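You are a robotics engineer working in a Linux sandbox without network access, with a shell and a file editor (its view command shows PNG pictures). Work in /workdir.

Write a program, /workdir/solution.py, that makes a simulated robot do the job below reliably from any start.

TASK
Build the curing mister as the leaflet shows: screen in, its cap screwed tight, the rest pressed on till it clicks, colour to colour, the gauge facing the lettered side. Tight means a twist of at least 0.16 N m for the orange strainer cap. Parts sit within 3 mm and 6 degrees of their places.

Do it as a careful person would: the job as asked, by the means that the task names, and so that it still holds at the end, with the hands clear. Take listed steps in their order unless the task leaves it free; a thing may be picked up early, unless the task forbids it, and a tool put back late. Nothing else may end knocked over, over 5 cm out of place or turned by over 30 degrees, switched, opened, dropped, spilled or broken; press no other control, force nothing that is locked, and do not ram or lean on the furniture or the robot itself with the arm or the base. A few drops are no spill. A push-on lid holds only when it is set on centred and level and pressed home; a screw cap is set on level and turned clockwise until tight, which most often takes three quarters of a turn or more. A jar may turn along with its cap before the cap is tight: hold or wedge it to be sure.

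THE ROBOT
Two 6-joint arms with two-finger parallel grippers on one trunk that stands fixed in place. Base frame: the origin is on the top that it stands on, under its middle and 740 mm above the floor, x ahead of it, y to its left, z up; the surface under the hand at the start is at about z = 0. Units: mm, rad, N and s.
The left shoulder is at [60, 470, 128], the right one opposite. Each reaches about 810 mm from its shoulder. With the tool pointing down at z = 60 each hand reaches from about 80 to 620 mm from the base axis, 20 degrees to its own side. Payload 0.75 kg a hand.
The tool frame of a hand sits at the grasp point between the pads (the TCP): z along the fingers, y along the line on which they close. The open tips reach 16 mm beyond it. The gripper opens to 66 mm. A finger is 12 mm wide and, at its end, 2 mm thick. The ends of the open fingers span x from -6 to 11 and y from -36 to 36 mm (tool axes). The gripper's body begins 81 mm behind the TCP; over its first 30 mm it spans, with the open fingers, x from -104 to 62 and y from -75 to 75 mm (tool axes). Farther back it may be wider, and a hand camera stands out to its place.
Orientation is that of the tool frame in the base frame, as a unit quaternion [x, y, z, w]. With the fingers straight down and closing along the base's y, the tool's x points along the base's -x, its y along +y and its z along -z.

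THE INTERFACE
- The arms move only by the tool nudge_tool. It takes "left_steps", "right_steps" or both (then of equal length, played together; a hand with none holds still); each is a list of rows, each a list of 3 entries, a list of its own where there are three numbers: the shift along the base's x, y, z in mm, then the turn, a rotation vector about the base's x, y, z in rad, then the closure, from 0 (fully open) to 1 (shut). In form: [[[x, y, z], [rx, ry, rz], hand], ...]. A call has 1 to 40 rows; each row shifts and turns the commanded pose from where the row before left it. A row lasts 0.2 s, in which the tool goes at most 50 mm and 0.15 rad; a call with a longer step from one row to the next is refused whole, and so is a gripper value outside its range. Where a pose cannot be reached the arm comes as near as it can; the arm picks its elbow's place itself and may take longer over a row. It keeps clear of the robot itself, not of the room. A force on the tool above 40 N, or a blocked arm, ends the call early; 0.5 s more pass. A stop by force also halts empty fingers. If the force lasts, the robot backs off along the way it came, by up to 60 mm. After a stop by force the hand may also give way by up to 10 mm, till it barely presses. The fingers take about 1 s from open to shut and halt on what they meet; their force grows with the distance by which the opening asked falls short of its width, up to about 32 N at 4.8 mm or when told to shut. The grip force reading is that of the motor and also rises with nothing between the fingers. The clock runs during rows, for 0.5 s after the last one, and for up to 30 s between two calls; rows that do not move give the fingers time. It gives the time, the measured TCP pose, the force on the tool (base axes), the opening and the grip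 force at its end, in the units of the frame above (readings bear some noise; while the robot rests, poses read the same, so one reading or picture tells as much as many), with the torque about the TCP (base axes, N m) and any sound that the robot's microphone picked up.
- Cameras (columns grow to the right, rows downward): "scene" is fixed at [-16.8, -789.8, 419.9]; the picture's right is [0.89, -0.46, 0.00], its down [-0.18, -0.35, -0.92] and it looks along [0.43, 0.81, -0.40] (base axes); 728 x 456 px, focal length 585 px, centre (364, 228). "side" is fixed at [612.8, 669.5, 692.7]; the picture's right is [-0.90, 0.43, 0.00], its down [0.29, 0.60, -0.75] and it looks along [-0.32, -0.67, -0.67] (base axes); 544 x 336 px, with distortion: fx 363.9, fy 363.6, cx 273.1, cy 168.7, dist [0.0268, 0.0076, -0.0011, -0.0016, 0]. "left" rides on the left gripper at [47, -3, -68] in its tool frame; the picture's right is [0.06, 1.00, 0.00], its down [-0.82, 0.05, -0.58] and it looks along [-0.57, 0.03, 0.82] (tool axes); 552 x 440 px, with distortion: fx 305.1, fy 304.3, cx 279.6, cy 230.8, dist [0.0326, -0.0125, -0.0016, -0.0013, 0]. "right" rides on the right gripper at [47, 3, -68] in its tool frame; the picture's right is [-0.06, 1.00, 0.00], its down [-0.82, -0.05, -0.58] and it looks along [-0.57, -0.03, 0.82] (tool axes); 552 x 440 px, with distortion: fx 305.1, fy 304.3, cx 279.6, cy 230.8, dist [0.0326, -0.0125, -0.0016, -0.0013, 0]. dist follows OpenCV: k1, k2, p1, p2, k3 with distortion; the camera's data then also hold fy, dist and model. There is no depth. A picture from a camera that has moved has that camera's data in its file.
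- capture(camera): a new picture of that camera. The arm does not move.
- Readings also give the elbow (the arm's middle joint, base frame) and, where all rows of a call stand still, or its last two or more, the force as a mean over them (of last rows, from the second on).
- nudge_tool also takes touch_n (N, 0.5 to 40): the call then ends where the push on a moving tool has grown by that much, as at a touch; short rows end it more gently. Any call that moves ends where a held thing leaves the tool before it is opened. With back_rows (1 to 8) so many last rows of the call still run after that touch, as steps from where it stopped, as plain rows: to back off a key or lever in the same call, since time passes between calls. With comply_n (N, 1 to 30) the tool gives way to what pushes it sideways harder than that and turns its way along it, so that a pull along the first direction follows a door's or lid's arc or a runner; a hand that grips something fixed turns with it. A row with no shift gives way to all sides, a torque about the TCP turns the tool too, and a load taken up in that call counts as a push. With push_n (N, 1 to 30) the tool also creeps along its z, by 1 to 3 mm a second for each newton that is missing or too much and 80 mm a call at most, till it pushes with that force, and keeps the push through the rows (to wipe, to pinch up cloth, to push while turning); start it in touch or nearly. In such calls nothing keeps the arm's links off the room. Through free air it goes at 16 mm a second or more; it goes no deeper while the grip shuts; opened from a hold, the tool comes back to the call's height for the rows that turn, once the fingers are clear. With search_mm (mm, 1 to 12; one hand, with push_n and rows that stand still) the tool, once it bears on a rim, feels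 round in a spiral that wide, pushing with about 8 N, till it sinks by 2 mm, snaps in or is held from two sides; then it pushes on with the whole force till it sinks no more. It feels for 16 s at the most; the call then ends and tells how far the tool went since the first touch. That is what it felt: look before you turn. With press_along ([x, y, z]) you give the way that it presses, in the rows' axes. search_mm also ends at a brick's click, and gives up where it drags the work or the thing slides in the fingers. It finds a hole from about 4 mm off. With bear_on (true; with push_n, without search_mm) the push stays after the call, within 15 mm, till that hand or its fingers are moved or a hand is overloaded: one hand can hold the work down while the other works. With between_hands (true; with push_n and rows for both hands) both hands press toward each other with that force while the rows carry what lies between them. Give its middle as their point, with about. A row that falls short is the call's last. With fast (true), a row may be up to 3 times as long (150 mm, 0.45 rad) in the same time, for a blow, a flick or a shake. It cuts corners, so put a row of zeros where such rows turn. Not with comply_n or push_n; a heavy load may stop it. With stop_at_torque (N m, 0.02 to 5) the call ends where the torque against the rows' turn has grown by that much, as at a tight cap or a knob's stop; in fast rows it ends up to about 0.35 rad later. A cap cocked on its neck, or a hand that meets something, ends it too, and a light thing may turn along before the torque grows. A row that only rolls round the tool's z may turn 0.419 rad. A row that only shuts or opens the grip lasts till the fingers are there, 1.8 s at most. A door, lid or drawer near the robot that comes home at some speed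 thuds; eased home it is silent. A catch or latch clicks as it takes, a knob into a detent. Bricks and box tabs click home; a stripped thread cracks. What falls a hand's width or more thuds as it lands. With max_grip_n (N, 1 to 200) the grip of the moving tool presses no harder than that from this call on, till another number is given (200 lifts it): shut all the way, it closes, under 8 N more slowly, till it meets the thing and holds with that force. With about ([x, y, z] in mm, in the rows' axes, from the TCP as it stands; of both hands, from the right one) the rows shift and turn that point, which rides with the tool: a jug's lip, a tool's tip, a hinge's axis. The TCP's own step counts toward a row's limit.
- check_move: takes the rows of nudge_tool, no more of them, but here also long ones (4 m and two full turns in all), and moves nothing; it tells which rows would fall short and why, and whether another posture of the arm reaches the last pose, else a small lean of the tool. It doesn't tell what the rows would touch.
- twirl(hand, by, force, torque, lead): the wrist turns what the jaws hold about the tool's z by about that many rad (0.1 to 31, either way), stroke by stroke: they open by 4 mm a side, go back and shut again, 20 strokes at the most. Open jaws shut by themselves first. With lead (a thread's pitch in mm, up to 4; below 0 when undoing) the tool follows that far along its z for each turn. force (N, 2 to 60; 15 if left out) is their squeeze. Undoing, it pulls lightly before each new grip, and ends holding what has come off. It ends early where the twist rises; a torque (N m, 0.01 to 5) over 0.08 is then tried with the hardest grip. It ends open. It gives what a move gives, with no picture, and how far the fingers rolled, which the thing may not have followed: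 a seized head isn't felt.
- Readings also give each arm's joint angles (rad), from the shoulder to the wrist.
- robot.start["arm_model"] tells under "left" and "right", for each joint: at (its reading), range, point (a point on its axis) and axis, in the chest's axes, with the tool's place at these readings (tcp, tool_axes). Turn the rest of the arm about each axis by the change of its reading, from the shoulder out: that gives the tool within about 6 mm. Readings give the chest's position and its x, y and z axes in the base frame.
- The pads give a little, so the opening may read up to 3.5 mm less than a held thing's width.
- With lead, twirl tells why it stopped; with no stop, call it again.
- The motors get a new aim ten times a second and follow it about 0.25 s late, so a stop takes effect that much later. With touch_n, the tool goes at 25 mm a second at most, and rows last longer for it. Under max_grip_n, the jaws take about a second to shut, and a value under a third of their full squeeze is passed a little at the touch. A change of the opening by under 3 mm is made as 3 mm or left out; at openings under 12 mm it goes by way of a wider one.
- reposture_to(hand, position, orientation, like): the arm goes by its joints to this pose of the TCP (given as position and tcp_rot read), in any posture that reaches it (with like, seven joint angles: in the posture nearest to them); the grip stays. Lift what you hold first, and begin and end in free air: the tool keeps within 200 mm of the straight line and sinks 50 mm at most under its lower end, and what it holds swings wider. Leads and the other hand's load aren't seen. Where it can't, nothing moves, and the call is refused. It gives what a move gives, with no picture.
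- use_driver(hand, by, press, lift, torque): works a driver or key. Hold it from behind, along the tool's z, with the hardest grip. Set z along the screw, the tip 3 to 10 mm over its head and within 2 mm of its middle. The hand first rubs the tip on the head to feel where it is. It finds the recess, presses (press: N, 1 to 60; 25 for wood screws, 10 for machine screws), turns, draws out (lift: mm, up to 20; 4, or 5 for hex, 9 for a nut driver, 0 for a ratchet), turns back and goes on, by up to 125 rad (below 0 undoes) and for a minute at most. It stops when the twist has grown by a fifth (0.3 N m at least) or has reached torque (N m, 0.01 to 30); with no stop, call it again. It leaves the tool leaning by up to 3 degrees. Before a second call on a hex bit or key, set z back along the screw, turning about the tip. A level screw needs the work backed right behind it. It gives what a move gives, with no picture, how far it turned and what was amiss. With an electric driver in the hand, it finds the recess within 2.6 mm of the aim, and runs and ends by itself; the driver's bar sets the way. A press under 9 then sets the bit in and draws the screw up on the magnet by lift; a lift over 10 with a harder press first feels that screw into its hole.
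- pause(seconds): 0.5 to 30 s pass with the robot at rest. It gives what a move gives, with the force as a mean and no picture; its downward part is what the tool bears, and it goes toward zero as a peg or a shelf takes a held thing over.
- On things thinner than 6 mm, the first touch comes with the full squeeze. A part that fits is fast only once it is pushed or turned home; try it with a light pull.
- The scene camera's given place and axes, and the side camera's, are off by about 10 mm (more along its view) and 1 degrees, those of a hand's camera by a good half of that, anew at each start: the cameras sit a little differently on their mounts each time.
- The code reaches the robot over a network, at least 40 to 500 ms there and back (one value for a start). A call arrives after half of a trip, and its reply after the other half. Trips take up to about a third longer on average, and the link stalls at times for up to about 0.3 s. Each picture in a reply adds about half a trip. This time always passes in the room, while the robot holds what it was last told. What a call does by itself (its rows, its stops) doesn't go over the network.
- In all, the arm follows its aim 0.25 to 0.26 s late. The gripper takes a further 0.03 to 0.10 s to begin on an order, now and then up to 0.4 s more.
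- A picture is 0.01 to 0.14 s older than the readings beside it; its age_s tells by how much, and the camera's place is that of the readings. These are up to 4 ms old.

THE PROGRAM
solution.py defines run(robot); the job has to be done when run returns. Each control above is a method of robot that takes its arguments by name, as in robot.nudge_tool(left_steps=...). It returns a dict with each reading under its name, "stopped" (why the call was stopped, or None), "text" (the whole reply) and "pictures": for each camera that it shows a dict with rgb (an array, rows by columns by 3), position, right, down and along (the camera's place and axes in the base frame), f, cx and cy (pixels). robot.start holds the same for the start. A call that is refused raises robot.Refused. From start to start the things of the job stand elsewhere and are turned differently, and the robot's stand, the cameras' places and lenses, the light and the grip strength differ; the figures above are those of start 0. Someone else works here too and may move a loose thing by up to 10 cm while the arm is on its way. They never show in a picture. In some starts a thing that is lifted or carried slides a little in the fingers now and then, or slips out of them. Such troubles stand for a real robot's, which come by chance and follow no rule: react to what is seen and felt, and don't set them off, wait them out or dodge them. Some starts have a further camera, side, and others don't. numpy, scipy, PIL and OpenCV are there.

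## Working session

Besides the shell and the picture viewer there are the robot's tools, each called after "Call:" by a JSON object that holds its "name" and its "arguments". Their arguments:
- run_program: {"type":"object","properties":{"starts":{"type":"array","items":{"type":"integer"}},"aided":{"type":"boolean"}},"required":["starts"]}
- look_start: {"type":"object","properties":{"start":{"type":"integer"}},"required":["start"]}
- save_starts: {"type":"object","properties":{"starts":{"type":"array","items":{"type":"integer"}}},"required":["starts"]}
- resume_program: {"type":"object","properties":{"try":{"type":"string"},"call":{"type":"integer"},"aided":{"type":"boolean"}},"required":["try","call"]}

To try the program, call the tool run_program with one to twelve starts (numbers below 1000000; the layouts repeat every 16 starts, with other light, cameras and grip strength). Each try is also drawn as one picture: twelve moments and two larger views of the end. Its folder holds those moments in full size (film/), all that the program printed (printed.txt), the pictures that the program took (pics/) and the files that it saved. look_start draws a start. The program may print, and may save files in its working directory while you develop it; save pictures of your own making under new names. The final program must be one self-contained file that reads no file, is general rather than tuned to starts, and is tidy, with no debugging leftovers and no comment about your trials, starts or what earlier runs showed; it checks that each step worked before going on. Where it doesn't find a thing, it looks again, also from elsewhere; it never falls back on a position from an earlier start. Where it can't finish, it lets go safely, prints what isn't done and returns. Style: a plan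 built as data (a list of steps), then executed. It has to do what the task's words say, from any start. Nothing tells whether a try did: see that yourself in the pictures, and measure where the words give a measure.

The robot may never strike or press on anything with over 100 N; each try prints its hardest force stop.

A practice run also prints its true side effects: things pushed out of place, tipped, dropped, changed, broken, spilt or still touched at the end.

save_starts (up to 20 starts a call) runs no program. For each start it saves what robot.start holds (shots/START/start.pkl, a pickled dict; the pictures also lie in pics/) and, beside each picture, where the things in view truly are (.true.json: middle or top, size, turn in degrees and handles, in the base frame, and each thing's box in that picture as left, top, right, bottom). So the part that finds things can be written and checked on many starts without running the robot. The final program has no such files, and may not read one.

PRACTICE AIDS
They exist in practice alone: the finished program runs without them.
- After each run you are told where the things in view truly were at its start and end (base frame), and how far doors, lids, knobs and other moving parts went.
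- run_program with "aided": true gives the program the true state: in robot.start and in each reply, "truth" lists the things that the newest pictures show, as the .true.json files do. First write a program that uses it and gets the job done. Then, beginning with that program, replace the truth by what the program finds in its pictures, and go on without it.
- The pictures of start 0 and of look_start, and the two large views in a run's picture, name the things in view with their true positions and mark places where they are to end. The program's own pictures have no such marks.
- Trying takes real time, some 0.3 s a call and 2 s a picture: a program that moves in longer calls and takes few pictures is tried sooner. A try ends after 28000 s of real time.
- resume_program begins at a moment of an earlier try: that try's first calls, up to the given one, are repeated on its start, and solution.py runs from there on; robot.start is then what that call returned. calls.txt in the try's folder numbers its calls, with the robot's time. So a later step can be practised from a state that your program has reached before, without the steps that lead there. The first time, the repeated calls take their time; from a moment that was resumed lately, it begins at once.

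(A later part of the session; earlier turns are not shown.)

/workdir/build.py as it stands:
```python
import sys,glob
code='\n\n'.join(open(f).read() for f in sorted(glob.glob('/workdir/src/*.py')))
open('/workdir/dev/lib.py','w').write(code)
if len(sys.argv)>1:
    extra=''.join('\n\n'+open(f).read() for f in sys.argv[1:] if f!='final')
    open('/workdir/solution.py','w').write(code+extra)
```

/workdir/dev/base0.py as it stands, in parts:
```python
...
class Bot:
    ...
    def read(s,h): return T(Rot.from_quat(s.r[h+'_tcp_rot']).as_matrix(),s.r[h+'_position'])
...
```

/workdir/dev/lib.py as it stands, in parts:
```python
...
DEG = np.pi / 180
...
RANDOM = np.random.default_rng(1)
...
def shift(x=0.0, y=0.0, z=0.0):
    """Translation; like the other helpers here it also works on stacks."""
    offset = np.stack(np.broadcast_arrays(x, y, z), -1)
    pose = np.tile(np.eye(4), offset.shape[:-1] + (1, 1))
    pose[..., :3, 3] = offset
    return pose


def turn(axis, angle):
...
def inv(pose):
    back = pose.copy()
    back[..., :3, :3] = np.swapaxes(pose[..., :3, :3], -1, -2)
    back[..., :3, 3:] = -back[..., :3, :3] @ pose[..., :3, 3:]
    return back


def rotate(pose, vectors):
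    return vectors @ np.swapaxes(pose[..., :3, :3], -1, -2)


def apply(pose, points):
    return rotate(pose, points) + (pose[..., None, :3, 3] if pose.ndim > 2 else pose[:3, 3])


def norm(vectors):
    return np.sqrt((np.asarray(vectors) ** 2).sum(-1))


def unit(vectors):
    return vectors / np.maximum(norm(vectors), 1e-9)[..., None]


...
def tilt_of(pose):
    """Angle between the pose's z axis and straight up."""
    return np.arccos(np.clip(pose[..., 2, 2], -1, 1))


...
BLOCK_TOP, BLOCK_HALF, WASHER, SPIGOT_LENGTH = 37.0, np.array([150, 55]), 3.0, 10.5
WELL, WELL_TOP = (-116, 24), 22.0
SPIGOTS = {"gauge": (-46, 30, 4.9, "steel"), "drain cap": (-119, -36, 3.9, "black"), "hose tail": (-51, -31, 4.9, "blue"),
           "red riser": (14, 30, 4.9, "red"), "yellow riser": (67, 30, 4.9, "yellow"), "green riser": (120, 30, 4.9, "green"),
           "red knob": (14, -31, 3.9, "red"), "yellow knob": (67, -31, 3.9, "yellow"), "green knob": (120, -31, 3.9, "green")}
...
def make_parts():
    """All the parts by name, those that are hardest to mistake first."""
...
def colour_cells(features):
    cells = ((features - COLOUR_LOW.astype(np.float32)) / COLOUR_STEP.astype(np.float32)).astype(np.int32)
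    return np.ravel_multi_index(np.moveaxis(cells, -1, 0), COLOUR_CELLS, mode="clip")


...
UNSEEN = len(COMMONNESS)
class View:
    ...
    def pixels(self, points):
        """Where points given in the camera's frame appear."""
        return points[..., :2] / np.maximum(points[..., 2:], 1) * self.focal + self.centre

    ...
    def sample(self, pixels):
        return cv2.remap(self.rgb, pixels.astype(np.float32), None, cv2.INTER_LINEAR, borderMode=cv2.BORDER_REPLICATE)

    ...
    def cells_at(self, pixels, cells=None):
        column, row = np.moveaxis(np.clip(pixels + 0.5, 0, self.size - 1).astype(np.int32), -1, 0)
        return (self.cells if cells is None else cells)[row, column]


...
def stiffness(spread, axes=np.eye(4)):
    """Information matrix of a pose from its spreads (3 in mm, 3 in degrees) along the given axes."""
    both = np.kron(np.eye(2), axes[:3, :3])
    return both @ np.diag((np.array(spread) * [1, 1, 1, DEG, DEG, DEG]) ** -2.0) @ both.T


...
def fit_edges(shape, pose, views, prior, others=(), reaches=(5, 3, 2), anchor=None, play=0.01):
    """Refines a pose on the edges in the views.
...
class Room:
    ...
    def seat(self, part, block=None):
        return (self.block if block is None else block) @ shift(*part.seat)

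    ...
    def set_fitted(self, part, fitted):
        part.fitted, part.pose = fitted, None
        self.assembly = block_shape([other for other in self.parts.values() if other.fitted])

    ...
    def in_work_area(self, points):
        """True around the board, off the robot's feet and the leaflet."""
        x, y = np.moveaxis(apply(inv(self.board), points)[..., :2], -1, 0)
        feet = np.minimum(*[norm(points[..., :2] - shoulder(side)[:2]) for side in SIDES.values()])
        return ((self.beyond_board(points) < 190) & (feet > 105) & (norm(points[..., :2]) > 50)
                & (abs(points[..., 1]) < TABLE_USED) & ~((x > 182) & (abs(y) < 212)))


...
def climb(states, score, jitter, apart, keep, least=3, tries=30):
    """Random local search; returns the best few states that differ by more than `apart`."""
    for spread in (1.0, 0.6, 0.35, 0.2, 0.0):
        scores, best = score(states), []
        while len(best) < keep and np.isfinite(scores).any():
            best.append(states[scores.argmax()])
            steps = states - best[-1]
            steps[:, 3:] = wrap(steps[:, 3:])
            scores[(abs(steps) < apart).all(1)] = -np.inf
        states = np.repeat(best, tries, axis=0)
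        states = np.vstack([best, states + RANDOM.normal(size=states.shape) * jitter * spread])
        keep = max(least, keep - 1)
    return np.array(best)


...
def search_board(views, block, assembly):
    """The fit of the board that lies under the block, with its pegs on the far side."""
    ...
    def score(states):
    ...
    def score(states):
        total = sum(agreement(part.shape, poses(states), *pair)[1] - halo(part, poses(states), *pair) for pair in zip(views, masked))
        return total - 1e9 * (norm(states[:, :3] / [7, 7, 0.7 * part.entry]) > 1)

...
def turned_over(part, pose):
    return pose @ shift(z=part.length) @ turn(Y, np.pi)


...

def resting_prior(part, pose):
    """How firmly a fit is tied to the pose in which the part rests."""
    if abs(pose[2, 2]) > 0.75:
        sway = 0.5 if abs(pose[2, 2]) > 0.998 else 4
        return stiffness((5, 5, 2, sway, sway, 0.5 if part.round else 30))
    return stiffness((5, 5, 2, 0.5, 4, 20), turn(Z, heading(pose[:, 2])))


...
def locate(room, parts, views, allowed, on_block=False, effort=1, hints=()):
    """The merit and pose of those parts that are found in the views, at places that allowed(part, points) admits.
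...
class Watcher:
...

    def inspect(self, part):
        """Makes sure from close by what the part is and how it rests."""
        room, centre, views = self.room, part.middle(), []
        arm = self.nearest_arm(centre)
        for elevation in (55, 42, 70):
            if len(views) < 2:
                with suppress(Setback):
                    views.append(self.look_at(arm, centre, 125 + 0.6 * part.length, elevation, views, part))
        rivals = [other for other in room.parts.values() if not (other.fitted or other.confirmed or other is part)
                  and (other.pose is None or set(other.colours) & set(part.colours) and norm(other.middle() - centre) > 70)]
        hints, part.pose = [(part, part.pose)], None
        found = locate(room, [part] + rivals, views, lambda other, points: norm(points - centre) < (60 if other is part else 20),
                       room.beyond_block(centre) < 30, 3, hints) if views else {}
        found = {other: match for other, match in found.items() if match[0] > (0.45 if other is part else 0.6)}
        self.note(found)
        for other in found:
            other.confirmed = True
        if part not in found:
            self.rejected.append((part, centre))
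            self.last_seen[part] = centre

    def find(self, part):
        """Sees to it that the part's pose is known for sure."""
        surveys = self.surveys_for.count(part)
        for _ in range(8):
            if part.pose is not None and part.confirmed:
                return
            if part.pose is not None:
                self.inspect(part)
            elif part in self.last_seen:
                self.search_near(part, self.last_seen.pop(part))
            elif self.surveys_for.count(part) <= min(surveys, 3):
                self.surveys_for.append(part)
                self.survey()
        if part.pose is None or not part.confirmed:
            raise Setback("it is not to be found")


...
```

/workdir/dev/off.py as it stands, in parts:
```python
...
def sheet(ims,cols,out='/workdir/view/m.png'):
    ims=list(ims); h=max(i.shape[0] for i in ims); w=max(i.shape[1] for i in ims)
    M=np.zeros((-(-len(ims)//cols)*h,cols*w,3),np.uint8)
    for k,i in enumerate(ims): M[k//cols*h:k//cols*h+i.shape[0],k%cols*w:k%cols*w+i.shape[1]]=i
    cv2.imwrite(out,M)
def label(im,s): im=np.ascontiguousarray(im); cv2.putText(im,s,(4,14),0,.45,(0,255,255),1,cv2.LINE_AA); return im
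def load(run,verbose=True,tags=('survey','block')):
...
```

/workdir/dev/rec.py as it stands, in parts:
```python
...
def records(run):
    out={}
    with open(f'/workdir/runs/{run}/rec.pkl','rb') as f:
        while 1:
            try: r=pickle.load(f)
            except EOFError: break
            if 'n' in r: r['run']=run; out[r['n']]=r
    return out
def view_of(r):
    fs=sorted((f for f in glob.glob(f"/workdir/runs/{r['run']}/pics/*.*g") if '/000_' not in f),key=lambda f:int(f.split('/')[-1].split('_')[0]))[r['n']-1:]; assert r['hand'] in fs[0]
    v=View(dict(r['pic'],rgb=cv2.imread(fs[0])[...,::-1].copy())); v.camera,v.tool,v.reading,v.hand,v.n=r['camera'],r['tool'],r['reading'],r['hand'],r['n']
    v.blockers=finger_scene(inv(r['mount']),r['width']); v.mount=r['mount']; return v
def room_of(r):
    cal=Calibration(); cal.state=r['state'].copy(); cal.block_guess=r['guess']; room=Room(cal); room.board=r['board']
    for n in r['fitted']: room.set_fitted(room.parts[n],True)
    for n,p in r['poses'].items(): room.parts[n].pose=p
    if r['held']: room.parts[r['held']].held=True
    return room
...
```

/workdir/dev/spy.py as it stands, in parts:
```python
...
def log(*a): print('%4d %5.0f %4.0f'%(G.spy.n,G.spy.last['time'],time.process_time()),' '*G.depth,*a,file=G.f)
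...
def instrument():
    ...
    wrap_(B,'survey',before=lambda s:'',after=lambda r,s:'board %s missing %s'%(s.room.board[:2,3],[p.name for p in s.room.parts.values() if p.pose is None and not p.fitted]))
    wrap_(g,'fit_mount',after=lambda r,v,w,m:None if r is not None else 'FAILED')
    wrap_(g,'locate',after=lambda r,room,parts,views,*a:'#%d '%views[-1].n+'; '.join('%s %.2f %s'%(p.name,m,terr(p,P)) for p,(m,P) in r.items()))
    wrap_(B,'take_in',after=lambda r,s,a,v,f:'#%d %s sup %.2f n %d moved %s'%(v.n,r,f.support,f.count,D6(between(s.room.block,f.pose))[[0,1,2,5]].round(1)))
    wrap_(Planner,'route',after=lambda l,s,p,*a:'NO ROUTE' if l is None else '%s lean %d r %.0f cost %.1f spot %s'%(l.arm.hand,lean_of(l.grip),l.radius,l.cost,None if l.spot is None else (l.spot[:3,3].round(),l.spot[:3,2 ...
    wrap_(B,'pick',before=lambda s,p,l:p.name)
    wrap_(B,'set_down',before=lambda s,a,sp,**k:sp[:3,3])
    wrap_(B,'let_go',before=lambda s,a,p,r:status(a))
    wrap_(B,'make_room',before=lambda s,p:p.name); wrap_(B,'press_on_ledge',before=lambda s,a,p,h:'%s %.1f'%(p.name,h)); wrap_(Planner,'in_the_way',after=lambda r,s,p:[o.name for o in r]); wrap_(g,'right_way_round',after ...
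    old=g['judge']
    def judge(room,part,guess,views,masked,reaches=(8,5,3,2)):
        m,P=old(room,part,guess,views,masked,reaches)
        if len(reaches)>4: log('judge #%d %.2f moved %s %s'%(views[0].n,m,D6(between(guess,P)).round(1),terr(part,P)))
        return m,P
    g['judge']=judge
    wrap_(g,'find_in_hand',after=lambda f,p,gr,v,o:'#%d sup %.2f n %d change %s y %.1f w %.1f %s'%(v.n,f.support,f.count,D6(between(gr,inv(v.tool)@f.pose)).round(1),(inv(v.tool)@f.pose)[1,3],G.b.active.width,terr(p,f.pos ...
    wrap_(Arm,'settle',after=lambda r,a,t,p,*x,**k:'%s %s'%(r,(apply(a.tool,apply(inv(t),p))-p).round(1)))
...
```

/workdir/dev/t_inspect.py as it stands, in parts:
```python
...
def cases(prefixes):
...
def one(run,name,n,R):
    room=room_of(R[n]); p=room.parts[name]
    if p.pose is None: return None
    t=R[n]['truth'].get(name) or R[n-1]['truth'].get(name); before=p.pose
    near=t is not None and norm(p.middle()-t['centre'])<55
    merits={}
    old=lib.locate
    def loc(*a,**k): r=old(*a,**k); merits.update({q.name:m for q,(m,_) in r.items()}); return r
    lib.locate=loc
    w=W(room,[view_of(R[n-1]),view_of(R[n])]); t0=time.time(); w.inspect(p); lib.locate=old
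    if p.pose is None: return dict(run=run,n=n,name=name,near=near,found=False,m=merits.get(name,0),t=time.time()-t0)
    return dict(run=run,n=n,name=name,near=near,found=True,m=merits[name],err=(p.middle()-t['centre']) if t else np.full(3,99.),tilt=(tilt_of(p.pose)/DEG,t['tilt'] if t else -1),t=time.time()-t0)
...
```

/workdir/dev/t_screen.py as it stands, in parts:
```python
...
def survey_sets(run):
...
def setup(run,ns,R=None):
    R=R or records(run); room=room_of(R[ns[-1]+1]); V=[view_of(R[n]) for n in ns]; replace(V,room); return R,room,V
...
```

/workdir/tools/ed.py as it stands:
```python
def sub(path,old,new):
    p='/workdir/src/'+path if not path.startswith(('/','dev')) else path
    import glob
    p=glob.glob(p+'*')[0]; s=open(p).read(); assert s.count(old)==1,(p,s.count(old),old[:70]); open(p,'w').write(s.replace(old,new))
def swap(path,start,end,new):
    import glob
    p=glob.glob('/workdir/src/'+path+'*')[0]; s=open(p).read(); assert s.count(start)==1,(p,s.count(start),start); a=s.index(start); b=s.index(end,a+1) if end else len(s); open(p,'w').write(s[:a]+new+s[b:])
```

View /workdir/view/m.png

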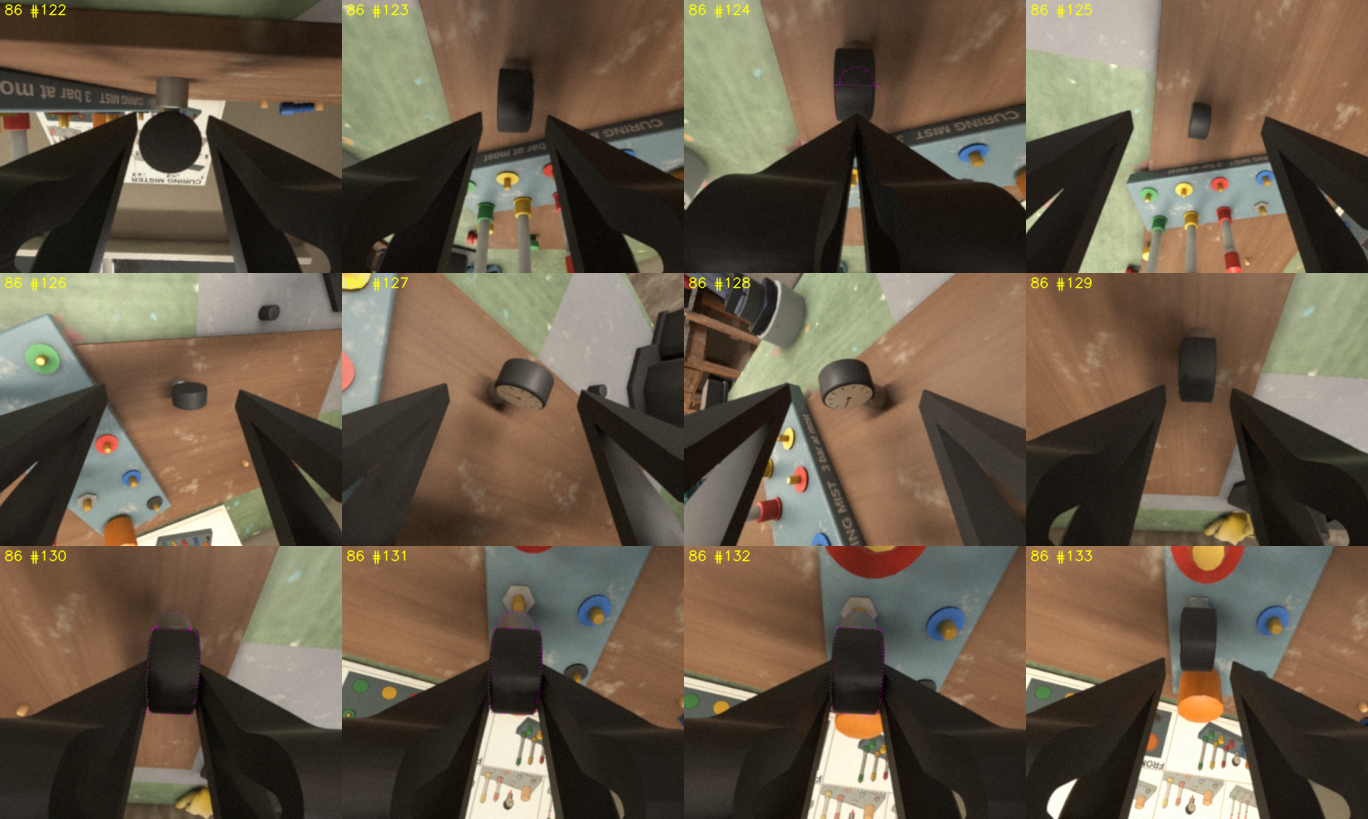

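```bash
cd /workdir/dev && cat > t_dial.py <<'EOF'
from t_inspect import *
def face(pose,view,side):
    a=np.linspace(0,2*np.pi,24,endpoint=False)
    ring=lambda r,y:np.c_[r*np.cos(a),np.full(24,y),40+r*np.sin(a)]
    seen=inv(view.camera)@pose; y=-9.9 if side<0 else 9.7
    facing=-side*unit(apply(seen,np.array([0,y,40.])))@seen[:3,1]
    px=view.pixels(apply(seen,np.array([ring(r,y) for r in (6,9,12,14)])))
    ok=view.cells_at(px)!=UNSEEN; g=view.sample(px).mean(2)
    side_pts=np.array([ring(19.85,yy) for yy in (-4,0,4)]); n=rotate(seen,np.c_[np.cos(a),0*a,np.sin(a)]); P=apply(seen,side_pts)
    vis=((unit(P)*n).sum(-1)<-0.25); px2=view.pixels(P); vis&=view.cells_at(px2)!=UNSEEN; g2=view.sample(px2).mean(2)
    px3=view.pixels(apply(seen,ring(18.7,y*0.9)[None])); g3=view.sample(px3).mean(2)
    return facing,ok.mean(),np.median(g[ok]) if ok.any() else 0,np.median(g2[vis]) if vis.sum()>3 else 0,np.percentile(g3,30),np.median(view.rgb[~view.hidden].mean(1)),np.std(g[ok]) if ok.any() else 0
rows=[]
for run,name,n,R in cases(sys.argv[1:]):
    if name!='gauge' or n+1 not in R or 'gauge' not in R[n+1]['poses']: continue
    P=R[n+1]['poses']['gauge']
    if run=='028_start86' and n==128: P=P@turn(Z,np.pi)
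    for k in (n-1,n):
        v=view_of(R[k])
        for side in (-1,1):
            f=face(P,v,side)
            if f[0]>0.1 and f[1]>.3: rows.append((side,run,k,tilt_of(P)/DEG,*f))
rows.sort(key=lambda r:(r[0],(r[6]+8)/(r[8]+8)))
for r in rows: print('%2d %s #%3d tilt %3.0f facing %.2f shown %.2f face %3.0f side %3.0f rim %3.0f scene %3.0f std %3.0f'%r,'ratios side %.2f rim %.2f scene %.2f'%tuple(np.log((r[6]+8)/(np.array(r[7:10])+8))))
EOF
python3 t_dial.py 028 027 023 021 2>&1 | awk '{print}' > /tmp/dial.txt; wc -l /tmp/dial.txt; grep '^-1' /tmp/dial.txt | head -14; echo; grep '^-1' /tmp/dial.txt | tail -2;  echo; grep '^ 1' /tmp/dial.txt | head -2; grep '^ 1' /tmp/dial.txt | tail -14
```

```text
8 /tmp/dial.txt
```

```bash
cd /workdir/dev && cat > t_mem.py <<'EOF'
import resource
rss=lambda:resource.getrusage(resource.RUSAGE_SELF).ru_maxrss//1024
from t_screen import *
print('import',rss())
run=sys.argv[1]; R=records(run); ns=survey_sets(run)[0]; R,room,V=setup(run,ns,R); print('views',len(V),rss())
[v.cells for v in V]; print('cells',rss())
search_board(V,room.block,room.assembly); print('board',rss())
for p in room.parts.values(): p.pose=None
import lib
old=lib.search_part
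def sp(room,p,*a):
    r=old(room,p,*a); print(p.name,rss()); return r
lib.search_part=sp
F=locate(room,list(room.parts.values()),V,lambda p,x:room.in_work_area(x),False,2); print('locate',rss())
EOF
python3 t_mem.py 028_start91
```

```text
import 167
views 16 167
cells 222
board 223
red riser 259
yellow riser 303
green riser 303
red knob 303
yellow knob 303
green knob 303
red nozzle 303
yellow nozzle 303
green nozzle 303
strainer cap 303
gauge 474
hose tail 474
screen 591
screen 799
drain cap 799
locate 799
```

```bash
cat /tmp/dial.txt; cd /workdir; grep -n "agreement(\|halo(\|room.gap(" src/*.py | cut -c1-170
```

```text
Traceback (most recent call last):
  File "/workdir/dev/t_dial.py", line 14, in <module>
    for run,name,n,R in cases(sys.argv[1:]):
                        ~~~~~^^^^^^^^^^^^^^
  File "/workdir/dev/t_inspect.py", line 6, in cases
    L=open(f'/workdir/runs/{run}/log.txt').read().split('\n'); R=None
      ~~~~^^^^^^^^^^^^^^^^^^^^^^^^^^^^^^^^
FileNotFoundError: [Errno 2] No such file or directory: '/workdir/runs/021_start0/log.txt'
src/35_vision.py:102:def agreement(shape, poses, view, cells=None):
src/40_search.py:63:        best = climb(np.vstack(seeds), lambda states: agreement(shape, level_poses(states), view)[1],
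src/40_search.py:90:def halo(part, poses, view, cells):
src/40_search.py:107:                total[shown] += agreement(part.shape, poses[shown], view, cells)[1] - halo(part, poses[shown], view, cells)
src/40_search.py:108:        gaps = np.clip(0, room.gap(part, poses, EDGE_DOUBT), room.gap(part, poses, -EDGE_DOUBT))
src/40_search.py:119:                states[:, 2] -= room.gap(part, resting_poses(part, states), margins) * RANDOM.choice([1, 1, 1, 0.5], count)
src/40_search.py:152:        total = sum(agreement(part.shape, poses(states), *pair)[1] - halo(part, poses(states), *pair) for pair in zip(views, masked))
src/40_search.py:195:    seen = np.array([agreement(part.shape, guess, *pair) for pair in zip(views, masked)])
src/40_search.py:200:    area, colour = sum((np.array(agreement(part.shape, fit.pose, views[index], masked[index])) for index in chosen), np.zeros(2))
src/40_search.py:253:        best = climb(states, lambda states: agreement(part.shape, slid(states), view)[1] - halo(part, slid(states), view, None),
src/60_planning.py:218:        lying = shift(z=-self.room.gap(part, lying[:, 0]))[:, None] @ lying
src/80_building.py:367:            pose = shift(z=-self.room.gap(part, pose)) @ pose
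```

```bash
cd /workdir && cat > /tmp/e4.py <<'EOF'
exec(open('/workdir/tools/ed.py').read())
sub('40','''        scores, best = score(states), []
''','''        scores, best = np.concatenate([score(states[first:first + 400]) for first in range(0, len(states), 400)]), []
''')
sub('35','''COLOUR_CELLS, mode="clip")''','''COLOUR_CELLS, mode="clip").astype(np.int32)''')
EOF
python3 /tmp/e4.py; python3 build.py; cd dev; time python3 t_mem.py 028_start91 | tr '\n' ';'; ls ../runs/*/log.txt | cut -d/ -f3 | cut -c1-3 | uniq -c | tr '\n' ' '; python3 t_dial.py 028 027 023 022 > /tmp/dial.txt 2>&1; wc -l /tmp/dial.txt; grep '^-1' /tmp/dial.txt | head -14; echo; grep '^-1' /tmp/dial.txt | tail -2;  echo; grep '^ 1' /tmp/dial.txt | head -2; grep '^ 1' /tmp/dial.txt | tail -14
```

```text
import 167;views 16 167;cells 207;board 209;red riser 209;yellow riser 209;green riser 209;red knob 209;yellow knob 209;green knob 209;red nozzle 209;yellow nozzle 209;green nozzle 209;strainer cap 209;gauge 209;hose tail 209;screen 209;screen 244;drain cap 244;locate 244;      3 016       3 017       8 018       8 019       8 022      12 023       1 024       1 025       1 026      12 027      12 028 86 /tmp/dial.txt
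-1 028_start86 #128 tilt   1 facing 0.49 shown 1.00 face 115 side  67 rim  61 scene 123 std   8 ratios side 0.50 rim 0.58 scene -0.06
-1 028_start86 #127 tilt   1 facing 0.36 shown 1.00 face 107 side  67 rim  54 scene 113 std   9 ratios side 0.42 rim 0.62 scene -0.06
-1 027_start74 #102 tilt   0 facing 0.29 shown 1.00 face 142 side  54 rim  49 scene  84 std   9 ratios side 0.88 rim 0.97 scene 0.49

-1 028_start86 #127 tilt   1 facing 0.36 shown 1.00 face 107 side  67 rim  54 scene 113 std   9 ratios side 0.42 rim 0.62 scene -0.06
-1 027_start74 #102 tilt   0 facing 0.29 shown 1.00 face 142 side  54 rim  49 scene  84 std   9 ratios side 0.88 rim 0.97 scene 0.49

 1 023_start65 #108 tilt  91 facing 0.71 shown 1.00 face  31 side  22 rim  33 scene  78 std   6 ratios side 0.27 rim -0.06 scene -0.80
 1 027_start78 # 91 tilt  91 facing 0.80 shown 1.00 face  29 side  21 rim  30 scene  77 std   2 ratios side 0.24 rim -0.05 scene -0.85
 1 027_start68 #151 tilt  91 facing 0.66 shown 1.00 face  59 side  11 rim  47 scene  82 std   8 ratios side 1.27 rim 0.20 scene -0.30
 1 027_start73 #106 tilt  90 facing 0.83 shown 1.00 face  50 side  17 rim  39 scene  66 std   5 ratios side 0.83 rim 0.21 scene -0.24
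 1 027_start76 #100 tilt  91 facing 0.80 shown 1.00 face  81 side  19 rim  64 scene  77 std   8 ratios side 1.19 rim 0.22 scene 0.05
 1 023_start62 #118 tilt  91 facing 0.71 shown 1.00 face  91 side  12 rim  71 scene  99 std   2 ratios side 1.59 rim 0.22 scene -0.08
 1 027_start74 # 96 tilt  91 facing 0.68 shown 1.00 face  59 side  13 rim  44 scene  70 std   3 ratios side 1.15 rim 0.25 scene -0.16
 1 027_start75 #105 tilt  90 facing 0.57 shown 1.00 face  50 side  20 rim  35 scene  81 std   7 ratios side 0.73 rim 0.30 scene -0.43
 1 022_start51 #148 tilt  91 facing 0.83 shown 1.00 face  77 side  12 rim  54 scene  88 std   7 ratios side 1.43 rim 0.32 scene -0.13
 1 023_start66 # 99 tilt  91 facing 0.67 shown 1.00 face  46 side  17 rim  31 scene  67 std   3 ratios side 0.77 rim 0.33 scene -0.33
 1 022_start50 #144 tilt  91 facing 0.60 shown 1.00 face  55 side   9 rim  36 scene  80 std   3 ratios side 1.31 rim 0.34 scene -0.34
 1 027_start67 #115 tilt  91 facing 0.58 shown 1.00 face  76 side  15 rim  51 scene  98 std   4 ratios side 1.28 rim 0.36 scene -0.23
 1 027_start71 #124 tilt  90 facing 0.61 shown 1.00 face 108 side  18 rim  73 scene 125 std   3 ratios side 1.50 rim 0.36 scene -0.14
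 1 028_start85 #102 tilt  91 facing 0.84 shown 1.00 face  50 side  18 rim  32 scene  83 std   3 ratios side 0.82 rim 0.37 scene -0.45
 1 027_start72 #111 tilt  91 facing 0.58 shown 1.00 face  82 side  11 rim  52 scene  91 std   3 ratios side 1.55 rim 0.40 scene -0.09
 1 023_start59 #104 tilt  90 facing 0.60 shown 1.00 face  74 side  10 rim  45 scene  87 std   2 ratios side 1.51 rim 0.43 scene -0.15
real	0m32.687s
user	0m32.434s
sys	0m0.287s
```

```bash
cd /workdir/dev && cat > t_dial2.py <<'EOF'
from t_inspect import *
import pickle
g=np.linspace(-24,24,64); GX,GZ=np.meshgrid(g,-g)
def rect(pose,view,side):
    y=-9.9 if side<0 else 9.7; seen=inv(view.camera)@pose; c=apply(seen,np.array([0,y,40.]))
    facing=-side*unit(c)@seen[:3,1]
    px=view.pixels(apply(seen,np.dstack([GX,0*GX+y,40+GZ]))); return facing,norm(c),view.sample(px),(view.cells_at(px)!=UNSEEN)[np.hypot(GX,GZ)<19].mean()
out=[]
for run in sorted(r.split('/')[-1] for a in sys.argv[1:] for r in glob.glob('/workdir/runs/'+a+'*')):
    R=records(run); got={-1:0,1:0}
    for n,r in R.items():
        if run=='028_start86' and n>126: break
        if 'gauge' not in r['fitted'] or n+1 not in R: continue
        room=room_of(R[n+1]); p=room.parts['gauge']; P=room.seat(p); cam=r['camera']; seen=inv(cam)@P; c=apply(seen,np.array([0,0,40.]))
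        if norm(c)>240 or abs(unit(c)@seen[:3,1])<.25 or c[2]<.75*norm(c): continue
        side=-1 if unit(c)@seen[:3,1]>0 else 1
        if got[side]>=2: continue
        v=view_of(r); room.set_fitted(p,False); fit=fit_edges(p.shape,P,[v],stiffness((3,3,3,1,1,2)),[(room.assembly,room.block)],(8,5,3,2))
        f,d,im,sh=rect(fit.pose,v,side)
        if sh>.9 and fit.support>.6: out.append((side,run,n,f,d,im,fit.pose,'seat')); got[side]+=1
for run,name,n,R in cases(sys.argv[1:]):
    if name!='gauge' or n+1 not in R or 'gauge' not in R[n+1]['poses']: continue
    P=R[n+1]['poses']['gauge']
    if run=='028_start86' and n==128: P=P@turn(Z,np.pi)
    for k in (n-1,n):
        v=view_of(R[k])
        for side in (-1,1):
            f,d,im,sh=rect(P,v,side)
            if f>.2 and sh>.5: out.append((side,run,k,f,d,im,P,'insp'))
pickle.dump(out,open('dial.pkl','wb'))
ims=[]
for side in (-1,1):
    S=[o for o in out if o[0]==side]; print(side,len(S))
    S=S[::max(1,len(S)//42)][:42]
    ims+=[label(cv2.resize((o[5][...,::-1]*1.3).clip(0,255).astype(np.uint8),None,fx=1.5,fy=1.5),'%.1f'%o[3]) for o in S]
sheet(ims,14)
EOF
python3 t_dial2.py 028 027 023 022
```

```text
-1 55
1 86
```

View /workdir/view/m.png

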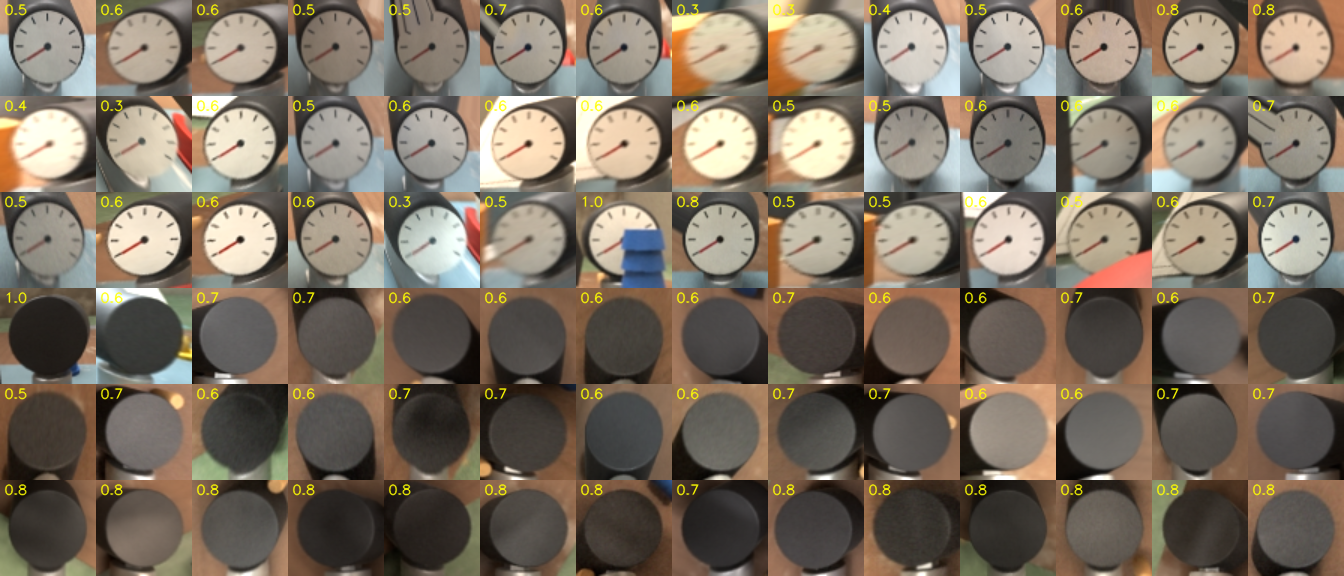

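```bash
cd /workdir/dev && cat > t_dial3.py <<'EOF'
import pickle,numpy as np,cv2
out=pickle.load(open('dial.pkl','rb')); g=np.linspace(-24,24,64); GX,GZ=np.meshgrid(g,-g); r=np.hypot(GX,GZ)
for side in (-1,1):
    rows=[]
    for o in out:
        if o[0]!=side: continue
        G=np.log(o[5][...,1]+15); disc=G[r<6]
        rows.append((np.median(disc)-np.percentile(disc,3),o[3],o[4],np.exp(np.median(disc))-15))
    rows=np.array(sorted(rows)); np.set_printoptions(precision=2,suppress=True,linewidth=200); print(side); print(rows[:8].T if side<0 else rows[-8:].T); print(np.median(rows[:,0]))
EOF
python3 t_dial3.py; cd ..; grep -n "turned_over\|right_way_round\|\.bore\|reversible" src/*.py | cut -c1-190
```

```text
-1
[[  0.2    0.4    0.49   0.55   0.62   0.64   0.64   0.65]
 [  0.98   0.36   0.32   0.32   0.61   0.49   0.49   0.44]
 [172.76 140.57 228.96 227.78 151.95 223.   144.49 212.86]
 [ 91.92 108.75 153.47 156.32 136.27 131.91 117.09 201.76]]
0.9471001625061035
1
[[  0.1    0.1    0.11   0.12   0.12   0.13   0.13   0.18]
 [  0.81   0.83   0.79   0.82   0.83   0.66   0.82   0.71]
 [138.29 152.65 137.2  146.62 143.12 140.24 149.46 138.81]
 [ 27.57  64.17  26.77  38.22  52.27  59.41  69.25  27.87]]
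0.046646833419799805
src/25_parts.py:67:    reversible: bool = False
src/25_parts.py:121:                   WELL + (0,), entry=WELL_TOP, reversible=True, faint=True),
src/40_search.py:162:def turned_over(part, pose):
src/40_search.py:169:    circles = (part.bore + np.linspace(-1.5, 1.5, 13))[:, None, None] * np.c_[np.cos(angles), np.sin(angles), np.zeros(24)]
src/40_search.py:180:def right_way_round(part, pose, views):
src/40_search.py:182:    return socket_shows(part, pose, views) - socket_shows(part, turned_over(part, pose), views) if part.bore else 0.0
src/40_search.py:230:            if part.bore and right_way_round(part, pose, views) + 0.02 * pose[2, 2] < 0:
src/40_search.py:231:                pose = turned_over(part, pose)
src/60_planning.py:30:        leans = np.r_[LEANS, LEANS_FROM_SOCKET] if part.stands_on_head or part.bore else LEANS
src/60_planning.py:220:        return stacks + [(turned_over(part, standing), 1.0)] * bool(part.stands_on_head or part.bore)
src/60_planning.py:224:        poses = spun(part, np.array([part.pose] + [turned_over(part, part.pose)] * part.reversible))
src/80_building.py:58:        if right_way_round(part, fit.pose, [view]) < -0.04:
src/80_building.py:59:            arm.grasp = turned_over(part, arm.grasp)
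src/80_building.py:131:        if part.bore > 10:
```

```bash
cd /workdir && cat > /tmp/e5.py <<'EOF'
exec(open('/workdir/tools/ed.py').read())
swap('40','def right_way_round(part, pose, views):','def resting_prior(','''def dial_shows(part, pose, views):
    """Positive where the part's front shows the dark hub and needle of a dial, negative where it is plain."""
    x, z = np.mgrid[-9:10, -9:10]
    patch, total = DIAL_MIDDLE + np.dstack([x, 0 * x, z]), 0.0
    for view in views:
        seen = inv(view.camera) @ pose
        facing, pixels = unit(apply(seen, DIAL_MIDDLE)) @ seen[:3, 1], view.pixels(apply(seen, patch))
        if facing > 0.3 and (view.cells_at(pixels) != UNSEEN).all():
            marks = cv2.morphologyEx(np.log(view.sample(pixels)[..., 1] + 15), cv2.MORPH_BLACKHAT, np.ones((7, 7)))
            total += (facing - 0.2) * min(marks[3:-3, 3:-3].max() - 0.3, 0.25)
    return total


def look_alike(part, pose):
    """The pose with the same outline, and the bore or the dial on the other side."""
    return turned_over(part, pose) if part.round else pose @ turn(Z, np.pi)


def right_way_round(part, pose, views):
    """Positive where the bore or the dial shows the pose to be right, negative where it speaks for the look-alike."""
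    if part.round and not part.bore:
        return 0.0
    shows = socket_shows if part.round else dial_shows
    return shows(part, pose, views) - shows(part, look_alike(part, pose), views)


''')
sub('40','''            if part.bore and right_way_round(part, pose, views) + 0.02 * pose[2, 2] < 0:
                pose = turned_over(part, pose)''','''            if right_way_round(part, pose, views) + 0.02 * pose[2, 2] * bool(part.bore) < 0:
                pose = look_alike(part, pose)''')
sub('80','''            arm.grasp = turned_over(part, arm.grasp)''','''            arm.grasp = look_alike(part, arm.grasp)''')
sub('25','''WELL, WELL_TOP = (-116, 24), 22.0
''','''WELL, WELL_TOP = (-116, 24), 22.0
DIAL_MIDDLE = np.array([0, -9.9, 40])
''')
sub('70','''    def inspect(self, part):
        """Makes sure from close by what the part is and how it rests."""''','''    def inspect(self, part, earlier):
        """Makes sure from close by, and not as in the earlier views, what the part is and how it rests; returns the views."""''')
sub('70','''elevation, views, part))
        rivals''','''elevation, earlier + views, part))
        rivals''')
sub('70','''            other.confirmed = True
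        if part not in found:
            self.rejected.append((part, centre))
            self.last_seen[part] = centre
''','''            other.confirmed = other.round or right_way_round(other, other.pose, views) > 0.03
        if part not in found:
            self.rejected.append((part, centre))
            self.last_seen[part] = centre
        return views
''')
sub('70','''        surveys = self.surveys_for.count(part)
''','''        surveys, views = self.surveys_for.count(part), []
''')
sub('70','''                self.inspect(part)
''','''                views = self.inspect(part, views)
''')
sub('dev/t_inspect.py','w.inspect(p);','w.inspect(p,[]);')
sub('dev/spy.py',"if p.bore else None","if p.bore or not p.round else None")
EOF
python3 /tmp/e5.py; python3 build.py; cd dev; cat > t_dial4.py <<'EOF'
from t_inspect import *
import pickle
out=pickle.load(open('dial.pkl','rb')); G=make_parts()['gauge']; rows={}
def raw(P,v):
    e=right_way_round(G,P,[v]); seen=inv(v.camera)@P; f=max(unit(apply(inv(v.camera)@Q,DIAL_MIDDLE))@(inv(v.camera)@Q)[:3,1] for Q in (P,look_alike(G,P)))
    return e,e/(f-.2),f
RR={}
for o in out:
    if o[1] not in RR: RR={o[1]:records(o[1])}
    v=view_of(RR[o[1]][o[2]]); P=o[6]
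    rows.setdefault((o[7],o[0]),[]).append((*raw(P,v),int(o[1][-2:]),o[2]))
    rows.setdefault(('shifted',o[0]),[]).append((*raw(shift(*RANDOM.normal(size=3)*1.5)@P,v),int(o[1][-2:]),o[2]))
for run in sorted(r.split('/')[-1] for a in ('028','027','023') for r in glob.glob('/workdir/runs/'+a+'*')):
    R=records(run)
    for n,r in R.items():
        if r['held']=='gauge' and n+1 in R and R[n+1]['held']=='gauge' and not(run=='028_start86' and n>126):
            rows.setdefault(('hand',0),[]).append((*raw(r['tool']@R[n+1]['grasp'],view_of(r)),int(run[-2:]),n))
np.set_printoptions(precision=2,suppress=True,linewidth=200)
for k,v in rows.items():
    v=np.array(sorted(v,key=lambda r:r[1])); z=(v[:,0]==0).sum(); v=v[v[:,0]!=0]; print(k,len(v),'zero',z,'median',np.median(v[:,:2],0) if len(v) else None); print(v[:8].T)
EOF
python3 t_dial4.py
```

```text
('seat', -1) 51 zero 1 median [0.09 0.25]
[[  0.08   0.1    0.11   0.08   0.07   0.13   0.11   0.03]
 [  0.25   0.25   0.25   0.25   0.25   0.25   0.25   0.25]
 [  0.5    0.61   0.63   0.51   0.48   0.7    0.65   0.32]
 [ 48.    49.    49.    50.    50.    51.    51.    52.  ]
 [150.   142.   143.   185.   199.   192.   198.   147.  ]]
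('shifted', -1) 54 zero 1 median [0.09 0.25]
[[  0.03   0.03   0.07   0.1    0.11   0.08   0.07   0.13]
 [  0.18   0.21   0.25   0.25   0.25   0.25   0.25   0.25]
 [  0.35   0.33   0.5    0.6    0.63   0.51   0.48   0.7 ]
 [ 86.    52.    48.    49.    49.    50.    50.    51.  ]
 [127.   147.   150.   142.   143.   185.   199.   192.  ]]
('seat', 1) 3 zero 0 median [0.11 0.23]
[[  0.07   0.17   0.11]
 [  0.22   0.23   0.24]
 [  0.5    0.95   0.64]
 [ 56.    51.    68.  ]
 [152.   219.   169.  ]]
('shifted', 1) 86 zero 0 median [0.12 0.24]
[[  0.04   0.06   0.09   0.1    0.1    0.1    0.11   0.07]
 [  0.07   0.1    0.15   0.16   0.16   0.17   0.17   0.18]
 [  0.71   0.81   0.78   0.85   0.8    0.78   0.84   0.62]
 [ 65.    62.    55.    63.    67.    86.    65.    63.  ]
 [108.   117.   114.   100.   114.   117.   107.   101.  ]]
('insp', 1) 83 zero 0 median [0.12 0.24]
[[  0.06   0.06   0.09   0.05   0.07   0.1    0.1    0.11]
 [  0.1    0.13   0.14   0.15   0.16   0.16   0.16   0.17]
 [  0.8    0.71   0.79   0.55   0.62   0.8    0.79   0.85]
 [ 62.    65.    55.    86.    63.    67.    82.    65.  ]
 [117.   108.   114.   118.   101.   114.   101.   107.  ]]
('insp', -1) 2 zero 1 median [0.05 0.23]
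[[  0.03   0.07]
 [  0.2    0.25]
 [  0.36   0.49]
 [ 86.    86.  ]
 [127.   128.  ]]
('hand', 0) 64 zero 37 median [0.13 0.22]
[[  0.07   0.08   0.08   0.08   0.09   0.02   0.1    0.11]
 [  0.1    0.11   0.11   0.11   0.12   0.13   0.14   0.15]
 [  0.94   0.97   0.89   0.88   0.94   0.33   0.94   0.94]
 [ 67.    62.    86.    70.    67.    61.    57.    57.  ]
 [122.   125.   120.   110.   117.   104.   105.   106.  ]]
```

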